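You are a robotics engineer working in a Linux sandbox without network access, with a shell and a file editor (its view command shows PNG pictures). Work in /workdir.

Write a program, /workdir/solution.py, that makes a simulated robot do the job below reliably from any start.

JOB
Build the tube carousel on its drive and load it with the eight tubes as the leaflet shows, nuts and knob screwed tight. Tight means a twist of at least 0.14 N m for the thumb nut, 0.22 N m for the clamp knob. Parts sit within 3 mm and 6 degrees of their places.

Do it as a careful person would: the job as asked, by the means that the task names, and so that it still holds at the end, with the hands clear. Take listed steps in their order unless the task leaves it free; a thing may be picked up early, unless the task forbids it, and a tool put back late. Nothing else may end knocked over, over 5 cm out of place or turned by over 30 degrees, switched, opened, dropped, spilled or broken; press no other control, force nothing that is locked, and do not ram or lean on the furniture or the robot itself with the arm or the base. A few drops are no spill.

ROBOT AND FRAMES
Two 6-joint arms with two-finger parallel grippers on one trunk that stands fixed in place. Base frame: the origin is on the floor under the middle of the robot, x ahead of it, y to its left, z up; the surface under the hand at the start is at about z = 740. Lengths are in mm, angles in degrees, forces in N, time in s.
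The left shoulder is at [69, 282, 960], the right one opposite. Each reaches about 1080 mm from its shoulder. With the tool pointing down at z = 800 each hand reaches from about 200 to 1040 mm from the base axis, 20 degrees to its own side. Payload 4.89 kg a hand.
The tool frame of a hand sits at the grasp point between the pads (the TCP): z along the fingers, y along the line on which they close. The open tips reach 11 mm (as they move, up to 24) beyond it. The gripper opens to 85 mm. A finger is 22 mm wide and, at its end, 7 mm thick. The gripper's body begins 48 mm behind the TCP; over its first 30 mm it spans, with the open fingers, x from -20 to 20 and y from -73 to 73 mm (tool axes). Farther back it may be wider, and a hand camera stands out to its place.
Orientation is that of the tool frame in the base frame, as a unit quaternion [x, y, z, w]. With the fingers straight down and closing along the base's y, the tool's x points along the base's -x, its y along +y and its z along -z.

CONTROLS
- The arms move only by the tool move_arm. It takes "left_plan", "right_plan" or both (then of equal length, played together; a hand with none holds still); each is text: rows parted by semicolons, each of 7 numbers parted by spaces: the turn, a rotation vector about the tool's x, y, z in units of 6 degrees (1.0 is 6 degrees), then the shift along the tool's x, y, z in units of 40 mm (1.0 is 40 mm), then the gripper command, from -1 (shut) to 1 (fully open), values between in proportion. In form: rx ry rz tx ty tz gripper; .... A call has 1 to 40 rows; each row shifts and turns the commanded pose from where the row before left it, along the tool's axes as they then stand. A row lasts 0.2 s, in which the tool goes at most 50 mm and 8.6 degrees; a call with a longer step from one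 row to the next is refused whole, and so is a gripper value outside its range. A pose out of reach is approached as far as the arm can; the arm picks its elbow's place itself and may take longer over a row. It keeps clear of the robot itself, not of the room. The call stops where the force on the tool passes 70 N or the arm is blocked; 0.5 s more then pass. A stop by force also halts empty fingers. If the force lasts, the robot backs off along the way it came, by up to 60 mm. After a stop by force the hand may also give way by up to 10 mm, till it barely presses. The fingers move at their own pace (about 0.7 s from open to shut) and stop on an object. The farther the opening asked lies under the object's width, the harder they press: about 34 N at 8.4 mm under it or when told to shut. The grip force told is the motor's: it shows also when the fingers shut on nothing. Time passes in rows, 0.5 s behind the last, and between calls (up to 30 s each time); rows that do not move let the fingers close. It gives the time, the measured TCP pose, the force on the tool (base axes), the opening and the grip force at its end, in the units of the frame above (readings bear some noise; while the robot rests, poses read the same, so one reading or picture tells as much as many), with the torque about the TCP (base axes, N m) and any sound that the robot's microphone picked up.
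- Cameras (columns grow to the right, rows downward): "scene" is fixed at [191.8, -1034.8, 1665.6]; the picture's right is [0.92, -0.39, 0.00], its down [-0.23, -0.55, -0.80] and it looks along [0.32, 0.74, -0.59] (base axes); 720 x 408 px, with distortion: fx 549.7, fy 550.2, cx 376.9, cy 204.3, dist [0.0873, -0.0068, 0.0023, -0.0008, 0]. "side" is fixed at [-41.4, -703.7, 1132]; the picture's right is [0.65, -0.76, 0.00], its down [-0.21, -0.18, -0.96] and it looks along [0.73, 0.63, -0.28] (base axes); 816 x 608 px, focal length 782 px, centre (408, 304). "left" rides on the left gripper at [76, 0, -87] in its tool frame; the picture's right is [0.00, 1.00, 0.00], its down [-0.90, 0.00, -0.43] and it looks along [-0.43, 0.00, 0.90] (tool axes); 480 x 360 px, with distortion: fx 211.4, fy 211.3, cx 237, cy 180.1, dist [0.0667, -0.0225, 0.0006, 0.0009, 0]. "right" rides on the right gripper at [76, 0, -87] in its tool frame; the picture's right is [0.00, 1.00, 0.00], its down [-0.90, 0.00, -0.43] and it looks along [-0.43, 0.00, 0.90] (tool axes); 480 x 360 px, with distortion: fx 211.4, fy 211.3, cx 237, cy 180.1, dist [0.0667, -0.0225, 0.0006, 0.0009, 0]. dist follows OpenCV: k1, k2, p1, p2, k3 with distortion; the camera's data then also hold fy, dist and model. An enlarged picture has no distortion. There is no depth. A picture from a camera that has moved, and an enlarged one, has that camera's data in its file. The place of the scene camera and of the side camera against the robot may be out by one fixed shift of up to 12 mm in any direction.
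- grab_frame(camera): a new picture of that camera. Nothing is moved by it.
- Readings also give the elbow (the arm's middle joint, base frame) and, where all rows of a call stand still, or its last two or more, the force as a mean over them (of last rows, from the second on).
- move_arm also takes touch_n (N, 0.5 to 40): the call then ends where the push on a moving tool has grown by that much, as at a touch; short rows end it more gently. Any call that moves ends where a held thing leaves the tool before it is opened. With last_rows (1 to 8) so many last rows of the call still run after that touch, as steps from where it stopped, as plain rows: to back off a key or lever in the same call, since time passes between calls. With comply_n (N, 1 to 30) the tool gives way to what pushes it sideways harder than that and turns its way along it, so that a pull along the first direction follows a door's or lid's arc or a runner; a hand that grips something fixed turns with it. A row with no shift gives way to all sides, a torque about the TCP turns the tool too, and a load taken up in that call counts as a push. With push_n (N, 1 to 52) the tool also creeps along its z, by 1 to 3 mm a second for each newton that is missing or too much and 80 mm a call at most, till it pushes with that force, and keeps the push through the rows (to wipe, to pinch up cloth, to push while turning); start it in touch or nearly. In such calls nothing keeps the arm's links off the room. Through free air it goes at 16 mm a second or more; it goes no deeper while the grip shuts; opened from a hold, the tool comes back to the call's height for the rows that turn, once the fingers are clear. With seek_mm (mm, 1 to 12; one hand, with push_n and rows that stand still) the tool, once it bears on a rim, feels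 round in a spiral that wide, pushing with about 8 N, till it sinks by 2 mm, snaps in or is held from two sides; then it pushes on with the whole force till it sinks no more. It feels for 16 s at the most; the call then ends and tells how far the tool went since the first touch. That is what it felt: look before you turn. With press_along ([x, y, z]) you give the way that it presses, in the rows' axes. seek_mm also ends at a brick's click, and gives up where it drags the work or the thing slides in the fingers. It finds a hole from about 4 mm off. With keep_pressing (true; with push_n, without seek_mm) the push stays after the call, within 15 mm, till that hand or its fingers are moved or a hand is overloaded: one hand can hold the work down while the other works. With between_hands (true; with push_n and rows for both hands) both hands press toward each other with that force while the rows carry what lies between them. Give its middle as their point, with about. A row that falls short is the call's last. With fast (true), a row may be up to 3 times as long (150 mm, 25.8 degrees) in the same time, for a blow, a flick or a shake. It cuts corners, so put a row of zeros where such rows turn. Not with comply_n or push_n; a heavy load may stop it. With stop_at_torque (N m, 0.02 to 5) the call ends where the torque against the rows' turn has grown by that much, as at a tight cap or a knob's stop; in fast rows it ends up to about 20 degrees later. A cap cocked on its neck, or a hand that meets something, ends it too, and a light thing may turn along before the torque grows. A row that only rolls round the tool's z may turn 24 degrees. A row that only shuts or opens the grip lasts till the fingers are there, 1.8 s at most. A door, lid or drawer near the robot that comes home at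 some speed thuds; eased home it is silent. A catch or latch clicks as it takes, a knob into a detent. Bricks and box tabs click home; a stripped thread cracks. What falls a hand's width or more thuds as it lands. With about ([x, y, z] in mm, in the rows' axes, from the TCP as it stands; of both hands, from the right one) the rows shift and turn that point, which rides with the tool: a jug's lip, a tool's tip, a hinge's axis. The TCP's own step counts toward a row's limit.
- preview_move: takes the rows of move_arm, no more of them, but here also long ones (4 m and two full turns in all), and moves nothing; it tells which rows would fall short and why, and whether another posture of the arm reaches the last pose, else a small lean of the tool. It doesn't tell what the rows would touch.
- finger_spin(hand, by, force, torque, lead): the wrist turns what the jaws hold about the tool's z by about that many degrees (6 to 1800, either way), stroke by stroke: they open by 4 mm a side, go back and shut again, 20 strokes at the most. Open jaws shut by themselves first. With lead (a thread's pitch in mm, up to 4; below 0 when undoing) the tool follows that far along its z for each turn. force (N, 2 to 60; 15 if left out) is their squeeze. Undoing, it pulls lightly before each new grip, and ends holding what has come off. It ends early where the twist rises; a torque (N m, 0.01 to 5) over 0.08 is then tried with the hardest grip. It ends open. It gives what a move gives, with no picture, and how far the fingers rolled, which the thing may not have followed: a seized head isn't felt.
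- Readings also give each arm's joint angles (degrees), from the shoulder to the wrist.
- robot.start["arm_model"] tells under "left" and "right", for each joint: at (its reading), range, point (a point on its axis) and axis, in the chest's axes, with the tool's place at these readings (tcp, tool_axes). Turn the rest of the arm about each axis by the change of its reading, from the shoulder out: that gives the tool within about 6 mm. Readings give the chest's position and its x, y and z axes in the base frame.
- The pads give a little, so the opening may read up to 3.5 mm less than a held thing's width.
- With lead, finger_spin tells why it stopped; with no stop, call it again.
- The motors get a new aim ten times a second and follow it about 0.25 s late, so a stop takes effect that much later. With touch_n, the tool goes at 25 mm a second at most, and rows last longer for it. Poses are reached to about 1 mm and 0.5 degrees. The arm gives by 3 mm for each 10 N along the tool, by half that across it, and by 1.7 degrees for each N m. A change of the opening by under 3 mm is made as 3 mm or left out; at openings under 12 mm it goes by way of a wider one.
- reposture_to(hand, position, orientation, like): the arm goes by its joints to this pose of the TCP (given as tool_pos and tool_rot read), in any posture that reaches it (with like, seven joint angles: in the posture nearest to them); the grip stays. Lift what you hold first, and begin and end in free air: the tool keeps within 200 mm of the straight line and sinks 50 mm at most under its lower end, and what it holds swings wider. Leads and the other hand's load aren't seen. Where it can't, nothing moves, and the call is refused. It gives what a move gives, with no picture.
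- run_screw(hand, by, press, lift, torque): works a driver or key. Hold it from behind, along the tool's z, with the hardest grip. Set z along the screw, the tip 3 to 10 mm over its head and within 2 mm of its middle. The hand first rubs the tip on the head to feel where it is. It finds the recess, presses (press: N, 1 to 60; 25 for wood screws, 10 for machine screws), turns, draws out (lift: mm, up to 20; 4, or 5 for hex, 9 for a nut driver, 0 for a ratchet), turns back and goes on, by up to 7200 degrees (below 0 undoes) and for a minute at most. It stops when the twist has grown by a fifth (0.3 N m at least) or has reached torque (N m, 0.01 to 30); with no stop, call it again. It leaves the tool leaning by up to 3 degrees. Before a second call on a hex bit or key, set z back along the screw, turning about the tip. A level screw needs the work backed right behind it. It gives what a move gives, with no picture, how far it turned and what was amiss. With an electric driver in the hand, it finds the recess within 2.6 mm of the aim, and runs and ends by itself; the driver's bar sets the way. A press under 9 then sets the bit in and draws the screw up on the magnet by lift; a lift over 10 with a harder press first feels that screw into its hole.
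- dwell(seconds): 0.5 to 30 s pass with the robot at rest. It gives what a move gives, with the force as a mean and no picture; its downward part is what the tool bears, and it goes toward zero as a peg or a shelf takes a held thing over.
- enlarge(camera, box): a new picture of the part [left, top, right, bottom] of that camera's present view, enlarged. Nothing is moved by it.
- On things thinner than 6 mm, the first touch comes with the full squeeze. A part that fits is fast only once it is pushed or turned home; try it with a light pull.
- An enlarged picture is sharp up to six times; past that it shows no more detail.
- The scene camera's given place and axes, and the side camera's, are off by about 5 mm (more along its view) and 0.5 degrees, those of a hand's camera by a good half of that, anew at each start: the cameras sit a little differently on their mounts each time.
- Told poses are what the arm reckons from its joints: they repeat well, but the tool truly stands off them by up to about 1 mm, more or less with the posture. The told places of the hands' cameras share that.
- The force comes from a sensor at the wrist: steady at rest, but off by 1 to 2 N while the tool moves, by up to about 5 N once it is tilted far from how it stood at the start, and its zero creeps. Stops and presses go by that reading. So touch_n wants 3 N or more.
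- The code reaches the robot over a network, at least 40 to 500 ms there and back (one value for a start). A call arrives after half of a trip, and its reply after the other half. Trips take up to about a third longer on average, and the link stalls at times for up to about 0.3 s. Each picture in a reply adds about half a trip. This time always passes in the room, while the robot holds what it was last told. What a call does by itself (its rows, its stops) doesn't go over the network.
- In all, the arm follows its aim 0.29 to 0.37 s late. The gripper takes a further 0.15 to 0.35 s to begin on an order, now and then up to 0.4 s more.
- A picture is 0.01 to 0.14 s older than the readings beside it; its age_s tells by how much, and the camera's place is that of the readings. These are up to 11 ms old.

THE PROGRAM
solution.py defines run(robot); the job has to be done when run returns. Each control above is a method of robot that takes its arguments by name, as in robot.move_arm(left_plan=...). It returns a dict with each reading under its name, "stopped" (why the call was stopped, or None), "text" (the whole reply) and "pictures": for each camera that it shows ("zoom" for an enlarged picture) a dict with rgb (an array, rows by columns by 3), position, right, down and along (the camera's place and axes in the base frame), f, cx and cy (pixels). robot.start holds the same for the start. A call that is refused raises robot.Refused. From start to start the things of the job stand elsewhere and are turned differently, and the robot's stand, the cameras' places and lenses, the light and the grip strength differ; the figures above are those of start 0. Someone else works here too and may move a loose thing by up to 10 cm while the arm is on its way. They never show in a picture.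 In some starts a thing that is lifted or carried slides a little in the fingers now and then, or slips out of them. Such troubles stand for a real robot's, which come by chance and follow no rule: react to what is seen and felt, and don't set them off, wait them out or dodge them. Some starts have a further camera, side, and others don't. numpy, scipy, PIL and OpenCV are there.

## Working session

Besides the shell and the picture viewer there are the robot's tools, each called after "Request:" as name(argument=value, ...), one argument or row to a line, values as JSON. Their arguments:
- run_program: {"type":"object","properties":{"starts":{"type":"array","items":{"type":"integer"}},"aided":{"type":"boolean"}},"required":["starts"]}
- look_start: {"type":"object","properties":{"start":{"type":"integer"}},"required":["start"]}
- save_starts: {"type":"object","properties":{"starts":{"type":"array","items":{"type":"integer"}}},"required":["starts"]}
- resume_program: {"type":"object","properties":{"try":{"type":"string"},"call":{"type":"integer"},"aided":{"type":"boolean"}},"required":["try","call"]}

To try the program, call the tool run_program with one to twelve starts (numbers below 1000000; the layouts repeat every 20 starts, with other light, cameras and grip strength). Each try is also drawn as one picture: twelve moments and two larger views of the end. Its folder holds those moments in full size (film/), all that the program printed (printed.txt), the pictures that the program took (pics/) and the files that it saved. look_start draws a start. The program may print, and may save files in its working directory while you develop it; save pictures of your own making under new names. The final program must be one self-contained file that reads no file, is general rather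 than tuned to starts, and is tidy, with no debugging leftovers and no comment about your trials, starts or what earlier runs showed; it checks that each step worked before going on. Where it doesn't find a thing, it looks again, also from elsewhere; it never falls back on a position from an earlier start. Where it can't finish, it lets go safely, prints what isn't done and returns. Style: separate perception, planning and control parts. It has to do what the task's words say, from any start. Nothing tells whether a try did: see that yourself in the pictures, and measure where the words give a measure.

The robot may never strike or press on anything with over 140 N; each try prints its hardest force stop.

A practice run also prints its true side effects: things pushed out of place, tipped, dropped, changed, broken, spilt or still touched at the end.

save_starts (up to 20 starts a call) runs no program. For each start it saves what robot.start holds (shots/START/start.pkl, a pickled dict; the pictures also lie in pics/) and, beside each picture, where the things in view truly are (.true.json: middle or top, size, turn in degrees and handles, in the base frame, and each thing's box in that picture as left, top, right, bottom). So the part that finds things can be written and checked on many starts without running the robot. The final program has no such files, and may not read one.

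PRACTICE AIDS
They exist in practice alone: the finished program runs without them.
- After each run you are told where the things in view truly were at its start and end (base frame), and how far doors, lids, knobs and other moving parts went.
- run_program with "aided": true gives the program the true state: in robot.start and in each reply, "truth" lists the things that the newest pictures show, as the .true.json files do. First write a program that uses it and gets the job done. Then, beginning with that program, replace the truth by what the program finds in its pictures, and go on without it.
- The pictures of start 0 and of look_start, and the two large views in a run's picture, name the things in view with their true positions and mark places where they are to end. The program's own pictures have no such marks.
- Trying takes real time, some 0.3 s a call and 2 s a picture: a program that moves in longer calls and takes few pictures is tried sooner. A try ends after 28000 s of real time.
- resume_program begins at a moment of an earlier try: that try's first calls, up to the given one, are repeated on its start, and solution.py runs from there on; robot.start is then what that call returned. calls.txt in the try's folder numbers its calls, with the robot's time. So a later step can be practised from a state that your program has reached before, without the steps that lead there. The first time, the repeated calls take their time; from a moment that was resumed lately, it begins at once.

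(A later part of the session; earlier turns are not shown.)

```bash
cd /workdir && cat src/30_planning.py
```

```text
# ======================================================================================
# PLANNING: what is in the way, by which route a hand goes, and how it takes a part
# ======================================================================================

TRAVEL_MARGIN = 25.0        # room kept all round while a hand travels
LEAST_MARGIN = 3.0          # room needed where it takes or leaves a part ...
AMPLE_MARGIN = 14.0         # ... and the room there beyond which more is no better
JAW_PLAY = 12.0             # by how much the jaws open wider than a part ...
LEAST_PLAY = 5.0            # ... and where it is hemmed in
HOVER = 20.0                # how far a carried part stops above its entry
TILTS = (0, 15, -15, 25, -25, 35, -35, 45, -45, 55, 65)     # about the closing line; above 0 the camera rises
STEEPEST_TILT = 78.0
TIP_ROOM = 2.25             # between the finger tips and the ground
LONGEST_FALL = 6.0          # of a part that is let go where the finger tips would touch the table before it does


@dataclass
class Berth:
    """Where a part is to be let go."""
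    pose: Pose
    entry: float                # the level of its origin at which it first meets something there
    spot: np.ndarray = None     # its place on the carousel, if it goes there

    def at(self, level):
        return Pose(at_height(self.pose.p, level), self.pose.R)

    def within(self, carousel, kind):
        """The same berth on a carousel that was measured to stand in this frame."""
        yaw = self.pose.yaw + (wrap(carousel.yaw - self.pose.yaw, kind.period) if kind.period else 0)
        return replace(self, pose=upright(at_height(carousel.apply(self.spot), self.pose.p[2]), yaw))


class Bench:
    """What is known to stand on the bench."""

    def __init__(self):
        self.drive = self.rack = self.leaflet = None
        self.carousel = None        # its frame on the table; it can turn a little on the drive
        self.loose, self.fitted = [], []
        self.open_spots = {kind: list(spots) for kind, spots in STEPS.items()}

    @property
    def due(self):
        """The kind of part that is to be fitted next."""
        return next((kind for kind, spots in self.open_spots.items() if spots), None)

    def missing(self, kind):
        return len(self.open_spots[kind]) - len(self.stock(kind))

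    def complete(self):
        return all(self.missing(kind) <= 0 for kind in STEPS)

    def stock(self, kind):
        return [part for part in self.loose if part.kind is kind]

    def enter_as_fitted(self, part, spot):
        self.loose.remove(part)
        self.fitted.append(part)
        self.open_spots[part.kind] = [other for other in self.open_spots[part.kind] if other is not spot]

    def fixtures(self):
        known = ((self.drive, DRIVE_SOLIDS), (self.rack, RACK_SOLIDS + WALL_SOLIDS), (self.leaflet, LEAFLET_SOLIDS))
        return [solid.placed(pose) for pose, solids in known if pose for solid in solids]

    def solids(self, without=None):
        parts = [part for part in self.loose + self.fitted if part is not without]
        return self.fixtures() + [solid for part in parts for solid in part.solids()]

    def holds(self, point):
        """Whether the point lies over the table, between its edges and the walls."""
        return np.all(self.rack.local(point)[:2] > TABLE_EDGES) and all(
            solid.placed(self.rack).distance(point) > 0 for solid in WALL_SOLIDS)

    def seat(self, kind, spot):
        return self.carousel @ Pose(spot + kind.seat * Z)

    def carousel_solids(self, kinds):
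        """The solids that the carousel will have once the parts of these kinds are on it."""
        return [solid.placed(self.seat(kind, spot)) for kind in kinds for spot in STEPS[kind] for solid in kind.solids]

    def spot_under(self, part):
        """The open spot on the carousel at which a loose part has gone down as far as it goes by itself."""
        kind = part.kind
        for spot in self.open_spots[kind] if part.standing else ():
            offset = part.pose.p - self.seat(kind, spot).p
            if np.hypot(*offset[:2]) < 0.7 * min(kind.radius, 15) and -5 < offset[2] < kind.thread + 4:
                return spot
        return None

    def hole_round(self, part):
        """The seat of the open pocket in whose hole a tube has caught leaning, or None."""
        kind = part.kind
        for spot in self.open_spots[kind] if kind in TUBES and part.standing else ():
            seat = self.seat(kind, spot).p
            if flat_distance(seat, part.body) < 15 and -5 < part.pose.p[2] - seat[2] < 9:
                return seat
        return None

    def carousel_berths(self, kind):
        return [Berth(self.seat(kind, spot) @ upright((kind.glide + kind.thread) * Z, yaw), TABLE + kind.entry, spot)
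                for spot in self.open_spots[kind] for yaw in np.arange(0, 360, kind.period or 15)]

    def table_berths(self, part, lean):
        """Berths at the roomy places in front of the drive that are nearest to the part, where it leans so. Its
        top doesn't face the drive, as a hand has to come from that side to stand it up."""
        kind = part.kind
        ahead, aside = np.meshgrid(np.arange(-260, -40, 20.0), np.arange(-340, 341, 20.0))
        spots = self.drive.apply(np.stack([ahead, aside, 0 * ahead], -1).reshape(-1, 3))
        solids = self.solids(without=part if abs(part.lean - lean) > 20 else None) + self.carousel_solids(STEPS)
        room = np.min([solid.distance(spots + z * Z) for solid in solids for z in (0, 50)], 0)
        room -= max(kind.radius, kind.height / 2 if lean else 0)
        merit = 10 * np.minimum(room, 65) - np.linalg.norm(spots - part.middle, axis=1)
        berths = []
        for _ in range(3):
            spot = spots[merit.argmax()]
            merit[np.linalg.norm(spots - spot, axis=1) < 110] = -np.inf
            for axes in (leaning(yaw, pitch) for pitch in {lean, -lean} for yaw in range(0, 360, 15)):
                level = TABLE + kind.depth(axes)
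                if axes[:, 2] @ self.drive.R[:, 0] < 0.1:
                    berths.append(Berth(Pose(at_height(spot - kind.height / 2 * axes[:, 2], level), axes), level))
        return berths


@lru_cache(maxsize=None)
def hand_balls(opening):
    """The hand as balls (middle and radius) in the tool's frame; its boxes count as points on their faces."""
    points = np.concatenate([solid.hull(max(7.0, min(solid.half))) for solid in gripper_solids(opening)])
    return np.concatenate([np.c_[points, np.zeros(len(points))], HOUSING])


class Body:
    """An arm with its hand and what that holds (a part with its pose in the tool's frame), among solids."""

    def __init__(self, side, opening, solids, load=None):
        idle_arm = [cylinder(95, place[2] - 10, 1500, place) for other, place in WAITING.items() if other != side]
        self.side, self.solids = side, solids + idle_arm
        points = load.hull(10) if load else np.zeros((0, 3))
        self.balls = np.concatenate([hand_balls(round(opening)), np.c_[points, np.zeros(len(points))]])

    def room(self, tools):
        """For each pose of the tool the distance to the nearest solid, up to twice the travel margin; below 0
        out of reach. The table, whose level is known exactly, counts as farther off than it is."""
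        arms = [Arm(self.side, tool) for tool in tools]
        hands = np.array([tool.apply(self.balls[:, :3]) for tool in tools])
        links, origins = np.array([arm.balls for arm in arms]), np.array([tool.p for tool in tools])
        lowest = np.minimum((hands[..., 2] - self.balls[:, 3]).min(1), (links[..., 2] - links[..., 3]).min(1) - 10)
        room = np.minimum([2 * TRAVEL_MARGIN if arm.slack > 0 else arm.slack for arm in arms],
                          3 * (lowest - TABLE) + 7)
        for solid in self.solids:
            room = np.minimum(room, (solid.distance(links[..., :3]) - links[..., 3]).min(1))
            near = solid.distance(origins) < 260
            if near.any():
                room[near] = np.minimum(room[near], (solid.distance(hands[near]) - self.balls[:, 3]).min(1))
        return room


def between(side, start, end, step=40.0, twist=8.0):
    """Poses from start to end in even steps; the wrist rolls the way that stays within its range."""
    def coordinates(tool):
        lean, arm = swing(-Z, tool.axis), Arm(side, tool)
        yaw, expected = bearing(-(turn(-lean) @ tool.R)[:, 0]), arm.bearing + arm.roll
        return np.r_[tool.p, lean, expected + wrap(yaw - expected)]

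    first = coordinates(start)
    change = coordinates(end) - first
    count = int(max(np.linalg.norm(change[:3]) / step, (np.linalg.norm(change[3:6]) + abs(change[6])) / twist)) + 1
    states = first + change * np.arange(1, count + 1)[:, None] / count
    return [Pose(state[:3], turn(state[3:6]) @ pointing_down(state[6])) for state in states]


def way_out(side, tool, level, slant=False):
    """The tool raised to the level, straight up or first back along its axis, and leaned away from the
    shoulder as far as it takes to stay within reach."""
    rise = max(level - tool.p[2], 0)
    back = tool.axis * min(rise / max(-tool.axis[2], 0.1), 200) * slant
    tool = Pose(at_height(tool.p - back, tool.p[2] + rise), tool.R)
    across = heading(Arm(side, tool).bearing - 90)
    leaned = (Pose(tool.p, turn(across, lean) @ tool.R) for lean in range(0, 41, 5))
    return next((pose for pose in leaned if Arm(side, pose).stretch < 0.97), tool)


def is_clear(body, start, waypoints, margin=TRAVEL_MARGIN):
    """Whether the body has the margin all the way; near either end, nearly the room that it has there."""
    tools = [start] + [tool for a, b in zip([start] + waypoints, waypoints)
                       for tool in between(body.side, a, b, 15, 6)]
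    places, ends = np.array([tool.p for tool in tools]), [start, waypoints[-1]]
    needed = np.full(len(tools), margin)
    for end, room in zip(ends, body.room(ends)):
        away = np.hypot(*(places - end.p)[:, :2].T) + [np.linalg.norm(end.turn_to(tool)) / 2 for tool in tools]
        needed = np.minimum(needed, min(0.7 * room, room - 1, AMPLE_MARGIN) + 0.2 * away)
    return np.all(body.room(tools[::4]) >= needed[::4]) and np.all(body.room(tools) >= needed)


def route(body, start, goal, margin=TRAVEL_MARGIN):
    """The lowest list of waypoints on which the body gets to the goal with room to spare, or None."""
    if body.room([goal])[0] < 0:
        return None
    if is_clear(body, start, [goal], margin):
        return [goal]
    for detour, level in product((False, True), np.arange(min(start.p[2], goal.p[2]), 1140, 30)):
        hub = [Pose((480, 150 * SIDES[body.side], level), pointing_down())] if detour else []
        for leaving, arriving in ((0, 0), (1, 0), (0, 1)):
            waypoints = [way_out(body.side, start, level, leaving), *hub,
                         way_out(body.side, goal, level, arriving), goal]
            if is_clear(body, start, waypoints, margin):
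                return waypoints
    return None


def retreat(body, start):
    """The pose, a little way up or back, by which an empty hand best gets out from among things."""
    length = np.clip(980 - start.p[2], 0, 70)
    goals = [start.shifted(length * unit(way)) for way in (-start.axis, Z - start.axis, Z)]
    return max(goals, key=lambda goal: np.minimum(body.room(between(body.side, start, goal, 10)), LEAST_MARGIN).sum())


def sidestep(body, start, margin):
    """The nearest pose beside the start from which the way up is free."""
    steps = [0 * X] + [length * heading(angle) for length in (25, 50, 100) for angle in range(0, 360, 45)]
    return next((aside for aside in map(start.shifted, steps)
                 if is_clear(body, start, [aside, way_out(body.side, aside, start.p[2] + 120)], margin)), start)


def way_to_front(body, start):
    """Where a load gets to by going level toward the open front of the bench, if it is behind and can."""
    fronts = (start.shifted(125 * heading(angle)) for angle in (180, 135, 225))
    return next((front for front in fronts if body.room([front])[0] > AMPLE_MARGIN - 1
                 and is_clear(body, start, [front], TRAVEL_MARGIN / 2)), None)


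def low_route(body, start, goal, margin=TRAVEL_MARGIN):
    """A route that keeps a load over the open table, and near it, as far as there is room for that. Or None."""
    start = start.p[0] > goal.p[0] + 50 and way_to_front(body, start) or sidestep(body, start, margin)
    climb, options = goal.p[2] - start.p[2], []
    for rise in np.arange(0, climb - 40, 25):
        raised = start.shifted(rise * Z)
        line = between(body.side, raised, Pose(at_height(goal.p, raised.p[2]), goal.R), 25, 180)
        options += [(flat_distance(via.p, start.p) * (climb - rise), raised, via)
                    for via, room in zip(line, body.room(line)) if room > 1.6 * TRAVEL_MARGIN]
    for saving, raised, via in sorted(options, key=lambda option: -option[0]):
        rest = saving > 4000 and is_clear(body, start, [raised, via]) and route(body, via, goal)
        if rest:
            return [start, raised, via, *rest]
    rest = route(body, start, goal, margin)
    return rest and [start, *rest]


@dataclass
class Hold:
    """A way to hold a part."""
    grip: Pose              # the tool in the part's frame ...
    frames: list            # ... when that is taken to be one of these
    widths: tuple           # the least and the most at which the jaws may stop on it
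    berths: list            # where it can be left from that hold
    cost: float


@dataclass
class Transfer:
    """How one hand moves a part to a berth."""
    part: Part
    side: str
    hold: Hold
    opening: float
    frame: Pose             # the one of the hold's frames that is used
    lift: np.ndarray        # the way from the part to where the hand waits and looks
    berth: Berth
    cost: float


@lru_cache(maxsize=None)
def grasp(kind, level, tilt, taken, left):
    """The tool in the frame of a part that has the pitch taken and is to be left with another one, and for what
    length of the part the pads get a hold. They stay off the ground at the first pitch, and nearly so at the last."""
    axes, tip = turn(Y, tilt - taken) @ pointing_down(), tip_reach(kind.grip_width)
    ticks = np.arange(-16, 16.1, 0.5)
    shifts = np.stack(np.meshgrid(ticks, [0], ticks), -1).reshape(-1, 3)
    origins = level * Z - kind.grip_depth * axes[:, 2] + shifts
    piece = min(kind.solids, key=lambda solid: solid.distance(level * Z))
    middle, half = piece.pose.p[2], piece.half[1]
    contact = (np.arange(middle - half + 0.25, middle + half, 0.5)[:, None] * Z - origins[:, None]) @ axes
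    on_pads = (np.abs(contact[..., 0]) < PAD_HALF - 1) & (np.abs(contact[..., 2] - tip + 19) < 18)
    tips = origins[:, None] + np.array([(-PAD_HALF, 0, tip), (PAD_HALF, 0, tip)]) @ axes.T
    first, last = (np.maximum(kind.floor + TIP_ROOM - kind.depth(ground) - (tips @ ground[2]).min(1), 0)
                   for ground in (turn(Y, taken), turn(Y, left)))
    hold = np.minimum(0.5 * on_pads.sum(1), 10) * (first == 0) * (last < LONGEST_FALL)
    best = np.argmax(hold - 0.15 * np.linalg.norm(shifts, axis=1) - 0.3 * last)
    return Pose(origins[best], axes), hold[best]


def cheapest(body, options, target=None):
    """The best of the options, each a cost, a choice and the tool's poses on the way. Lack of room adds to
    the cost, and so does a target that the camera can't see from the last pose."""
    best = (np.inf, None)
    for cost, choice, tools in sorted(options, key=lambda option: option[0]):
        if cost >= best[0]:
            break
        room = body.room(tools[:1])[0]
        if room < LEAST_MARGIN or cost + 4 * (AMPLE_MARGIN - room) >= best[0]:
            continue
        room = min(room, body.room(tools[1:]).min())
        cost += 4 * max(AMPLE_MARGIN - room, 0)
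        if target is not None and any(solid.blocks((tools[-1] @ CAMERA).p, target[None])[0] for solid in body.solids):
            cost += 40
        if room >= LEAST_MARGIN and cost < best[0]:
            best = (cost, choice)
    return best


def ways_to_take(side, part, frames, grip):
    """The hand comes straight down, if its fingers are level with each other, or else along its axis."""
    for frame in frames:
        tool = frame @ grip
        arm = Arm(side, tool)
        failures = sum(np.linalg.norm(tool.turn_to(other)) < 20 for other in part.tried)
        may_rise = abs(tool.R[2, 1]) < 0.15
        may_slant = tool.axis[2] > -0.99 and not (part.standing and part.kind in TUBES)
        for slant in compress((False, True), (may_rise, may_slant)) if arm.slack > 0 else ():
            lift = way_out(side, tool, tool.p[2] + 45, slant).p - tool.p
            lift *= min(80 / np.linalg.norm(lift), 1)
            beyond = [way_out(side, tool, tool.p[2] + rise, slant) for rise in (165, 125, 85)]
            yield (15 * slant + 0.06 * abs(arm.roll) + 30 * failures, (frame, lift),
                   [tool, *beyond, *(tool.shifted(share * lift) for share in (0.25, 0.5, 0.75, 1))])


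def ways_to_leave(side, part, berths, grip):
    tips = grip.apply([(x, 0, tip_reach(part.kind.grip_width)) for x in (-PAD_HALF, PAD_HALF)])
    for berth in berths:
        fall = max(TABLE + TIP_ROOM - berth.pose.apply(tips)[:, 2].min(), 0)
        berth = replace(berth, pose=berth.pose.shifted(fall * Z), entry=berth.entry + fall)
        tools = [berth.at(level) @ grip for level in np.linspace(berth.pose.p[2], berth.entry + HOVER, 6)]
        arm = Arm(side, tools[0])
        if arm.slack > 0 and angle_between(tools[0].axis, -Z) < STEEPEST_TILT:
            yield 0.06 * abs(arm.roll) + 0.05 * flat_distance(berth.pose.p, part.middle) + 3 * fall, berth, tools


def by_pitch(things, pitch_of):
    groups = {}
    for thing in things:
        groups.setdefault(wrap(round(pitch_of(thing))), []).append(thing)
    return groups


def firm_holds(part, berths):
    """The holds in which the pads close squarely on the part's sides."""
    kind = part.kind
    frames = by_pitch(part.frames(), lambda frame: 0 if kind.period or part.standing else frame.pitch)
    berths = by_pitch(berths, lambda berth: berth.pose.pitch)
    for level, tilt, taken, left in product((kind.grip_level, *kind.spare_levels), TILTS, frames, berths):
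        steepest = max(abs(tilt), abs(wrap(tilt - taken + left)))
        if steepest < STEEPEST_TILT and (level == kind.grip_level or abs(left) == 90):
            grip, length = grasp(kind, level, tilt, taken, left)
            if length >= 4:
                yield Hold(grip, frames[taken], (kind.grip_width,) * 2, berths[left], 1.5 * steepest + 5 * (10 - length))


def rough_holds(part, berths):
    """The holds in which the pads close on a part from any side, so that it has to turn to suit them."""
    kind, frame = part.kind, part.frames()[0]
    hull = part.hull(3)
    narrowest = min(kind.grip_width, kind.height)
    berths = [berth for berth in berths if abs(wrap(berth.pose.pitch - frame.pitch)) < 15]
    tip = tip_reach(narrowest)
    for level, yaw, tilt in product((kind.grip_level, *kind.spare_levels[-1:]), range(0, 360, 10), TILTS):
        tool = Pose(part.pose.apply(level * Z), leaning(yaw, tilt) @ pointing_down()) @ Pose((7 - tip) * Z)
        tips = tool.apply([(-PAD_HALF, 0, tip), (PAD_HALF, 0, tip)])
        tool = tool.shifted(max(hull[:, 2].min() + TIP_ROOM - tips[:, 2].min(), 0) * Z)
        points = tool.local(hull)
        across = points[(np.abs(points[:, 0]) < PAD_HALF + 3) & (points[:, 2] < tip + 3), 1]
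        if len(across) and narrowest - 3 < np.ptp(across) < 55:
            grip = frame.inverse() @ tool @ Pose((across.min() + across.max()) / 2 * Y)
            yield Hold(grip, [frame], (narrowest, np.ptp(across)), berths, 40 + 1.5 * abs(tilt) + 2 * np.ptp(across))


def plan_transfer(part, berths, solids, hemmed_in=False):
    """The best way to take the part and leave it at one of the berths, or None."""
    holds, play = list(firm_holds(part, berths)), JAW_PLAY
    if hemmed_in and not part.kind.period:
        holds, play = holds + list(rough_holds(part, berths)), LEAST_PLAY
        solids = [solid.grown(0.5 - LEAST_MARGIN) for solid in solids]
    options = [(hold.cost + 0.25 * max(-sign * part.middle[1], 0), side, hold)
               for side, sign in SIDES.items() for hold in holds]
    best = None
    for cost, side, hold in sorted(options, key=lambda option: option[0]):
        if best and cost >= best.cost:
            break
        opening = hold.widths[1] + play
        body = Body(side, opening, solids)
        taking, way = cheapest(body, ways_to_take(side, part, hold.frames, hold.grip), part.body)
        leaving, berth = cheapest(body, ways_to_leave(side, part, hold.berths, hold.grip)) if way else (0, None)
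        if berth and (best is None or cost + taking + leaving < best.cost):
            best = Transfer(part, side, hold, opening, *way, berth, cost + taking + leaving)
    return best


def plan_fitting(bench, part):
    return plan_transfer(part, bench.carousel_berths(part.kind), bench.solids(without=part))


def plan_rearrangement(bench, part):
    """A transfer that stands the part up at a roomy place on the table, or at least brings that nearer.
    Failing all else, the fingers may come to rest on a low edge beside it."""
    solids, own = bench.solids(without=part), 0 if part.standing or part.kind.period else round(part.lean)
    tall = [solid for solid in solids if solid.top > part.hull()[:, 2].min() + 10]
    tries = [(lean, solids, False) for lean in dict.fromkeys((0, min(own, 90), own))]
    tries += [(own, solids, True), (own, tall, True)]
    plans = (plan_transfer(part, bench.table_berths(part, lean), *conditions) for lean, *conditions in tries)
    return next(filter(None, plans), None)


def plan_advance(bench, parts):
    """A transfer that fits one of the parts or stands it up; else one that makes room for that. Or None."""
    direct = ((plan_fitting if part.standing else plan_rearrangement)(bench, part) for part in parts)
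    crowd = parts + [other for other in bench.loose if other not in parts
                     and other.solids()[0].distance(parts[0].body) < 60]
    return next(filter(None, chain(direct, (plan_rearrangement(bench, part) for part in crowd))), None)


def awkward_parts(bench):
    """The loose parts that would be hard to get at once the disc that is due is on the drive."""
    kinds = list(STEPS)
    later = [part for part in bench.loose if kinds.index(part.kind) > kinds.index(bench.due)]
    for part in later:
        if flat_distance(part.middle, bench.drive.p) < 190 and part.kind not in TUBES:
            solids = [solid for other in later if other is not part for solid in other.solids()]
            solids += bench.fixtures() + bench.carousel_solids(kinds[:kinds.index(part.kind)])
            plan = part.standing and plan_transfer(part, bench.carousel_berths(part.kind), solids)
            if not plan or plan.cost > 66:
                yield part


def plan_unloading(bench, side, part, grip):
    """A berth on the table for a part that is already held so, or None."""
    body = Body(side, part.kind.grip_width + JAW_PLAY, bench.solids())
    berths = (cheapest(body, ways_to_leave(side, part, bench.table_berths(part, lean), grip))[1]
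              for lean in (0, 90, 180))
    return next(filter(None, berths), None)
```

```bash
cd /workdir && cat src/40_control.py src/45_scout.py
```

```text
# ======================================================================================
# CONTROL: the hands
# ======================================================================================

STROKE = 320.0              # the wrist's roll in one stroke of spinning a nut down


class Setback(Exception):
    """Something didn't go as planned; after a new look the step can be tried again."""


class Impasse(Exception):
    """The job can't be taken any further."""


class Hand:
    """One arm with its gripper and its camera."""

    def __init__(self, robot, side, bench):
        self.robot, self.side, self.bench = robot, side, bench
        self.lens = robot.start["pictures"][side]
        self.mount, self.white = CAMERA, None
        self.bias = np.zeros(3)     # from the tool's reading to its steadier place as the pictures tell it
        self.drive = None           # where this hand finds the drive
        self.load = None            # the part that it holds, with its pose in the tool's frame
        self.gripped = 0.0          # the opening at which the fingers last stopped on a part
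        self.asked = WIDE_OPEN
        self.read(robot.start)

    def read(self, reply):
        axes = Rotation.from_quat(reply[f"{self.side}_tool_rot"]).as_matrix()
        self.pose = Pose(reply[f"{self.side}_tool_pos"] + self.bias, axes)
        self.opening = reply[f"{self.side}_width"]

    @property
    def held_pose(self):
        return self.pose @ self.load.pose

    def solids(self):
        """The fingers, a little closer together than they are, so that their edges aren't taken for a part's."""
        return [solid.placed(self.pose) for solid in gripper_solids(self.opening - 1.2)]

    def look(self, points=None, solids=()):
        """A picture, enlarged on the points if there are any; the solids and the fingers may be in the way."""
        size = np.array(self.lens["rgb"].shape[1::-1], float)
        middle = half = size / 2
        if points is not None:
            local = (self.pose @ self.mount).local(points)
            rays = np.clip(local[:, :2] / np.maximum(local[:, 2:], 20), -1.2, 1.2)
            rays *= 1 + np.polyval([*self.lens["dist"][1::-1], 0], (rays ** 2).sum(1, keepdims=True))
            pixels = np.clip(rays * self.lens["f"] + (self.lens["cx"], self.lens["cy"]), 0, size)
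            half = half * np.clip(((np.ptp(pixels, axis=0) + 8) / size).max(), 1 / 6, 1)
            middle = np.clip((pixels.min(0) + pixels.max(0)) / 2, half, size - half)
        corners = [int(round(n)) for n in (*(middle - half), *(middle + half))]
        picture = self.robot.enlarge(camera=self.side, box=corners)["pictures"]["zoom"]
        axes = Rotation.from_matrix(np.array([picture[name] for name in ("right", "down", "along")]).T)
        told = Pose(picture["position"], axes.as_matrix()) @ CAMERA.inverse()
        self.bias += 0.4 * (told.p - self.pose.p)
        self.pose = told
        if self.white is None:
            self.white = table_colour(picture["rgb"])
        return View(picture, told, self.mount, self.white, [*solids, *self.solids()])

    def follow(self, tools, **options):
        """Takes the tool through these poses, one for each row. Tells why it was stopped, if it was."""
        rows = [" ".join(f"{n:.5f}" for n in (*a.turn_to(b) / 6, *a.local(b.p) / 40, 2 * self.asked / WIDE_OPEN - 1))
                for a, b in zip([self.pose] + tools, tools)]
        for first in range(0, len(rows), 40):
            reply = self.robot.move_arm(**{f"{self.side}_plan": ";".join(rows[first:first + 40])}, **options)
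            self.read(reply)
            if self.load and (self.opening < self.gripped - 3.5 or "left the tool" in (reply["stopped"] or "")):
                name, self.load = self.load.kind.name, None
                raise Setback(f"the {name} slipped out of the fingers")
            if reply["stopped"]:
                return reply["stopped"]
        return None

    def move(self, *waypoints):
        """Goes through free air from waypoint to waypoint, and comes to rest at each."""
        tools = [self.pose]
        for waypoint in waypoints:
            leg = between(self.side, tools[-1], waypoint, 32 if self.load else 45)
            if len(leg) > 1 or waypoint is waypoints[-1] or np.linalg.norm(waypoint.p - tools[-1].p) > 2:
                tools += leg + [waypoint] * 2
        stopped = self.follow(tools[1:])
        if stopped:
            raise Setback(f"the {self.side} arm was stopped: {stopped}")

    def travel(self, goal, opening=None):
        """Goes to the goal round what stands on the bench; empty fingers open as asked on the way."""
        self.asked = opening or self.asked
        body = Body(self.side, self.gripped if self.load else self.asked, self.bench.solids(), self.load)
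        plan = low_route if self.load else route
        waypoints = plan(body, self.pose, goal) or plan(body, self.pose, goal, TRAVEL_MARGIN / 4)
        if waypoints is None:
            raise Setback(f"the {self.side} hand has no clear way to {goal.p.round()}")
        self.move(*waypoints)

    def wait_aside(self):
        place = Pose(WAITING[self.side], pointing_down())
        if np.linalg.norm(self.pose.p - place.p) > 10:
            self.travel(place, WIDE_OPEN)

    def feel(self, *legs, force=8.0):
        """Goes slowly along the legs, each a pose and a step, and tells whether it touched something."""
        tools = [self.pose]
        for goal, step in legs:
            tools += between(self.side, tools[-1], goal, step)
        return bool(self.follow(tools[1:], touch_n=force))

    def seek(self):
        """Feels round for the opening while pressing down lightly, and sinks into it."""
        self.follow([self.pose] * 2, push_n=10, seek_mm=4, press_along=list(-self.pose.R[2]))

    def set_jaws(self, opening):
        self.asked = float(np.clip(opening, 0, WIDE_OPEN))
        self.follow([self.pose])

    def grip(self, kind, squeeze, widths=None):
        least, most = widths or (kind.grip_width,) * 2
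        self.set_jaws(least - squeeze)
        self.gripped = self.opening
        if not least - 4.5 < self.opening < most + 2.5:
            raise Setback(f"the fingers closed to {self.opening} mm, not on the {kind.name}")

    def release(self):
        self.load = None
        self.set_jaws(self.gripped + JAW_PLAY)

    def back_off(self):
        """Goes a little way out from among things, by feel; with a load, straight up."""
        if self.load:
            goal = self.pose.shifted(np.clip(980 - self.pose.p[2], 0, 70) * Z)
        else:
            self.set_jaws(max(self.asked, self.opening + 6))
            goal = retreat(Body(self.side, self.asked, self.bench.solids()), self.pose)
        self.feel((goal, 5), force=20)

    def roll(self, degrees, advance=0.0, **options):
        """Rolls the tool about its axis, clockwise seen from behind, while it advances along it."""
        count = int(abs(degrees) / 23.5) + 1
        step, tools = Pose(advance / count * Z, turn(Z, degrees / count)), [self.pose]
        for _ in range(count):
            tools.append(tools[-1] @ step)
        return self.follow(tools[1:], **options)

    def spin_down(self, kind, centre, strokes):
        """Runs a nut or knob down its thread in long, light strokes. The wrist starts rolled fully back."""
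        for _ in range(strokes):
            self.grip(kind, 4)
            resisted = self.roll(Arm(self.side, self.pose).roll + STROKE / 2, stop_at_torque=0.1)
            self.set_jaws(kind.grip_width + 9)
            centre = centre - kind.pitch * STROKE / 360 * Z
            if resisted:
                break
            self.roll(Arm(self.side, self.pose).roll - STROKE / 2)
            self.follow([Pose(centre, pointing_down(self.pose.yaw + 180))])

    def tighten(self, kind):
        """Turns the nut or knob between the open fingers until it is tight; tells whether it got so."""
        for _ in range(4):
            reply = self.robot.finger_spin(hand=self.side, by=720, lead=kind.pitch, torque=kind.torque)
            self.read(reply)
            self.asked = min(self.opening, WIDE_OPEN)
            if "rose to the torque" in reply["text"]:
                return True
        return False


# ======================================================================================
# LOOKING ROUND: where the hands go to see, and what is concluded
# ======================================================================================

OVERVIEWS = ((620, 20, 1060), (520, 200, 1100), (520, -60, 1100), (680, 120, 1100))
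STATIONS = {"left": ((170, 330), (0, 320), (-240, 300), (-100, 30), (-330, 60)),    # ahead of and beside the drive
            "right": ((0, -280), (-240, -280), (170, -330), (60, -30), (-100, -600))}
STATION_LEVEL = 1080.0
CALIBRATION = ((0, 1040), (110, 915), (0, 915), (-110, 915))                # the tool's yaw and level


class Scout:
    """Finds the things of the job with the hands' cameras, and keeps the bench's record of them true."""

    def __init__(self, hands, bench):
        self.hands, self.bench = hands, bench
        self.active = hands["left"]

    def engage(self, side):
        """The hand of that side, once the other one is out of its way."""
        for hand in self.hands.values():
            if hand.side != side:
                hand.wait_aside()
        self.active = self.hands[side]
        return self.active

    def take_stock(self):
        for side in ("right", "left"):
            self.hands[side].wait_aside()
            self.hands[side].look()
        self.find_fixtures(self.engage("left"))
        for side in SIDES:
            hand = self.engage(side)
            self.calibrate_hand(hand)
            if side == "left":
                self.find_fixtures(hand)
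                self.find_tubes(hand)
            for station in STATIONS[side][:3]:
                if not self.bench.complete():
                    self.scan_from(side, station)
        self.search(self.bench.complete)

    def find_fixtures(self, hand):
        bench = self.bench
        for place in OVERVIEWS:
            hand.travel(Pose(place, pointing_down()), WIDE_OPEN)
            view = hand.look()
            drive, rack = find_drive(view), find_rack(view)
            if drive and rack and drive.holds(0.4) and rack.holds(0.25, 0.4):
                leaflet = find_leaflet(view, drive.pose)
                if leaflet.holds(0.3, 0.2):
                    bench.drive = bench.carousel = hand.drive or drive.pose
                    bench.rack, bench.leaflet = Pose(rack.pose.p, bench.drive.R), leaflet.pose
                    return
        raise Impasse("the drive, the rack and the leaflet aren't to be seen")

    def calibrate_hand(self, hand):
        """Learns from the drive's four screws how the camera sits on the hand, and where the drive is."""
        drive = self.bench.drive
        for share in (1, 0.75, 1.2):
            seen = []
            for yaw, level in CALIBRATION:
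                hand.travel(Pose(at_height(drive.p, level), pointing_down(share * yaw)), WIDE_OPEN)
                for number, screw in enumerate(drive.apply(SCREWS)):
                    view = hand.look(screw + 12 * heading([45, 135, 225, 315]))
                    sighting = locate(view, screw_shape, Pose(screw), 9)
                    if sighting.holds(0.4, 0.9):
                        seen.append((view, number, sighting.pose.p))
            if len(seen) >= 9:
                mount, found, error = calibrate(seen, drive)
                if error < 0.5:
                    hand.mount, hand.drive = mount, found
                    return
        raise Impasse(f"the {hand.side} camera can't be aligned on the drive's screws")

    def find_tubes(self, hand):
        bench = self.bench
        hand.travel(Pose(at_height(bench.rack.p, 1020), pointing_down()), WIDE_OPEN)
        view = hand.look(bench.rack.apply(box((-55, -110, 35), (55, 110, 105)).hull()))
        bench.rack = Pose(locate(view, rack_shape, bench.rack, 8).pose.p, bench.rack.R)
        for place in bench.rack.apply(RACK_PLACES):
            kind = max(TUBES, key=lambda kind: colour_share(view, kind, Pose(place)))
            if colour_share(view, kind, Pose(place)) > 0.4:
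                bench.loose.append(Part(kind, Pose(place)))

    def scan_from(self, side, station, yaw=0.0):
        place = Pose(at_height(self.bench.drive.apply((*station, 0)), STATION_LEVEL), pointing_down(yaw))
        with suppress(Setback):
            hand = self.engage(side)
            hand.travel(way_out(side, place, STATION_LEVEL), WIDE_OPEN)
            self.scan(hand)

    def scan(self, hand):
        """Strikes from the record the loose parts that have gone from view, and enters new ones."""
        bench = self.bench
        view = hand.look()
        for part in list(bench.loose):
            view.solids = bench.solids(without=part) + hand.solids()
            if (view.sees(part.solids()[0].grown(-1).hull()).all() and colour_share(view, part.kind, part.pose) < 0.3
                    and not self.sight(hand, part, 6)):
                bench.loose.remove(part)
        for spot in bench.open_spots[bench.due] if bench.missing(bench.due) > 0 else ():
            if view.shows(view.project(bench.seat(bench.due, spot).p)):
                self.enter(self.find_on_post(hand, bench.due, spot, 0.6))
        view.solids = bench.solids() + hand.solids()
        missing = [kind for kind in STEPS if bench.missing(kind) > 0]
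        for kinds, spots in candidates(view, missing, bench.due, bench.drive):
            for spot in filter(bench.holds, spots[:8]):
                reach = max(max(kind.radius, kind.height) for kind in kinds) + 18
                region = cylinder(reach, TABLE, spot[2] + max(kind.height for kind in kinds), spot)
                self.enter(recognise(hand.look(region.hull(), bench.solids()), spot, kinds))
            view.solids = bench.solids() + hand.solids()

    def enter(self, part):
        """Enters a part as a loose one, unless it is one that is known already."""
        bench = self.bench
        if part and bench.open_spots[part.kind] and all(
                other.solids()[0].distance(part.body) > 2 for other in bench.loose + bench.fitted):
            bench.loose.append(part)

    def search(self, found):
        """Looks the bench over, from more and more sides, until found() holds."""
        for yaw in (0, 70, -70):
            for side in sorted(SIDES, key=lambda side: side != self.active.side):
                place = self.bench.drive.local(self.hands[side].pose.p)
                for station in sorted(STATIONS[side], key=lambda station: flat_distance(station, place)):
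                    if found():
                        return
                    self.scan_from(side, station, yaw)

    def view_of(self, hand, points, reach, part):
        """A picture of the points and their surroundings, in which all that is known but the part may hide things."""
        load = Part(hand.load.kind, hand.held_pose).solids() if hand.load else []
        return hand.look(np.concatenate([points + reach * way for way in (X, -X, Y, -Y)]),
                         self.bench.solids(without=part) + load)

    def sight(self, hand, part, reach, afresh=False):
        """Measures anew where the part is and, afresh, which way up. Tells whether it was found within reach."""
        view = self.view_of(hand, part.hull(), reach, part)
        sightings = [track(view, part, reach)] + (sightings_near(view, part.body, part.kind) if afresh else [])
        sightings = [sighting for sighting in sightings if is_part(view, part.kind, sighting)]
        if sightings:
            part.pose = max(sightings, key=lambda sighting: sighting.evidence).pose
        return bool(sightings)

    def sight_load(self, hand):
        """Measures anew how the held part sits in the fingers."""
        kind = hand.load.kind
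        points = Part(kind, hand.held_pose).hull()
        swung = 0.2 * kind.height * hand.pose.R[:, 0]
        view = hand.look(np.concatenate([points + 4 * Z, points - 16 * Z + swung]))
        sighting = locate_in_grip(view, kind, hand.held_pose)
        if not sighting.holds(0.3, 0.3):
            raise Setback(f"the {kind.name} isn't in the fingers as it should be")
        hand.load.pose = hand.pose.inverse() @ sighting.pose

    def find_on_post(self, hand, kind, spot, quality, expected=None):
        """The part of the kind that shows at this spot of the carousel, seated or caught higher up, or None."""
        seat, span = self.bench.seat(kind, spot), kind.entry - kind.seat
        points = Part(kind, seat).hull()
        view = self.view_of(hand, np.concatenate([points, points + span * Z]), 4, expected)
        sighting = locate_on_post(view, kind, seat, span)
        return Part(kind, sighting.pose) if is_part(view, kind, sighting) and sighting.holds(quality, 0.4) else None

    def measure_carousel(self, hand):
        """Brings the carousel's frame up to date, by its uppermost disc if that is seen to be within its play."""
        centre, twist = hand.drive.p, 0.0
        for disc in [part for part in self.bench.fitted if part.kind.period][-1:]:
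            former = disc.pose
            if not (hand.load and hand.load.kind.period) and self.sight(hand, disc, 2):
                if flat_distance(disc.pose.p, centre) < 2.5 and abs(wrap(disc.pose.yaw - hand.drive.yaw, 90)) < 6:
                    centre = disc.pose.p
                else:
                    disc.pose = former
            twist = wrap(disc.pose.yaw - hand.drive.yaw, 90)
        self.bench.carousel = upright(at_height(centre, TABLE), hand.drive.yaw + twist)
```

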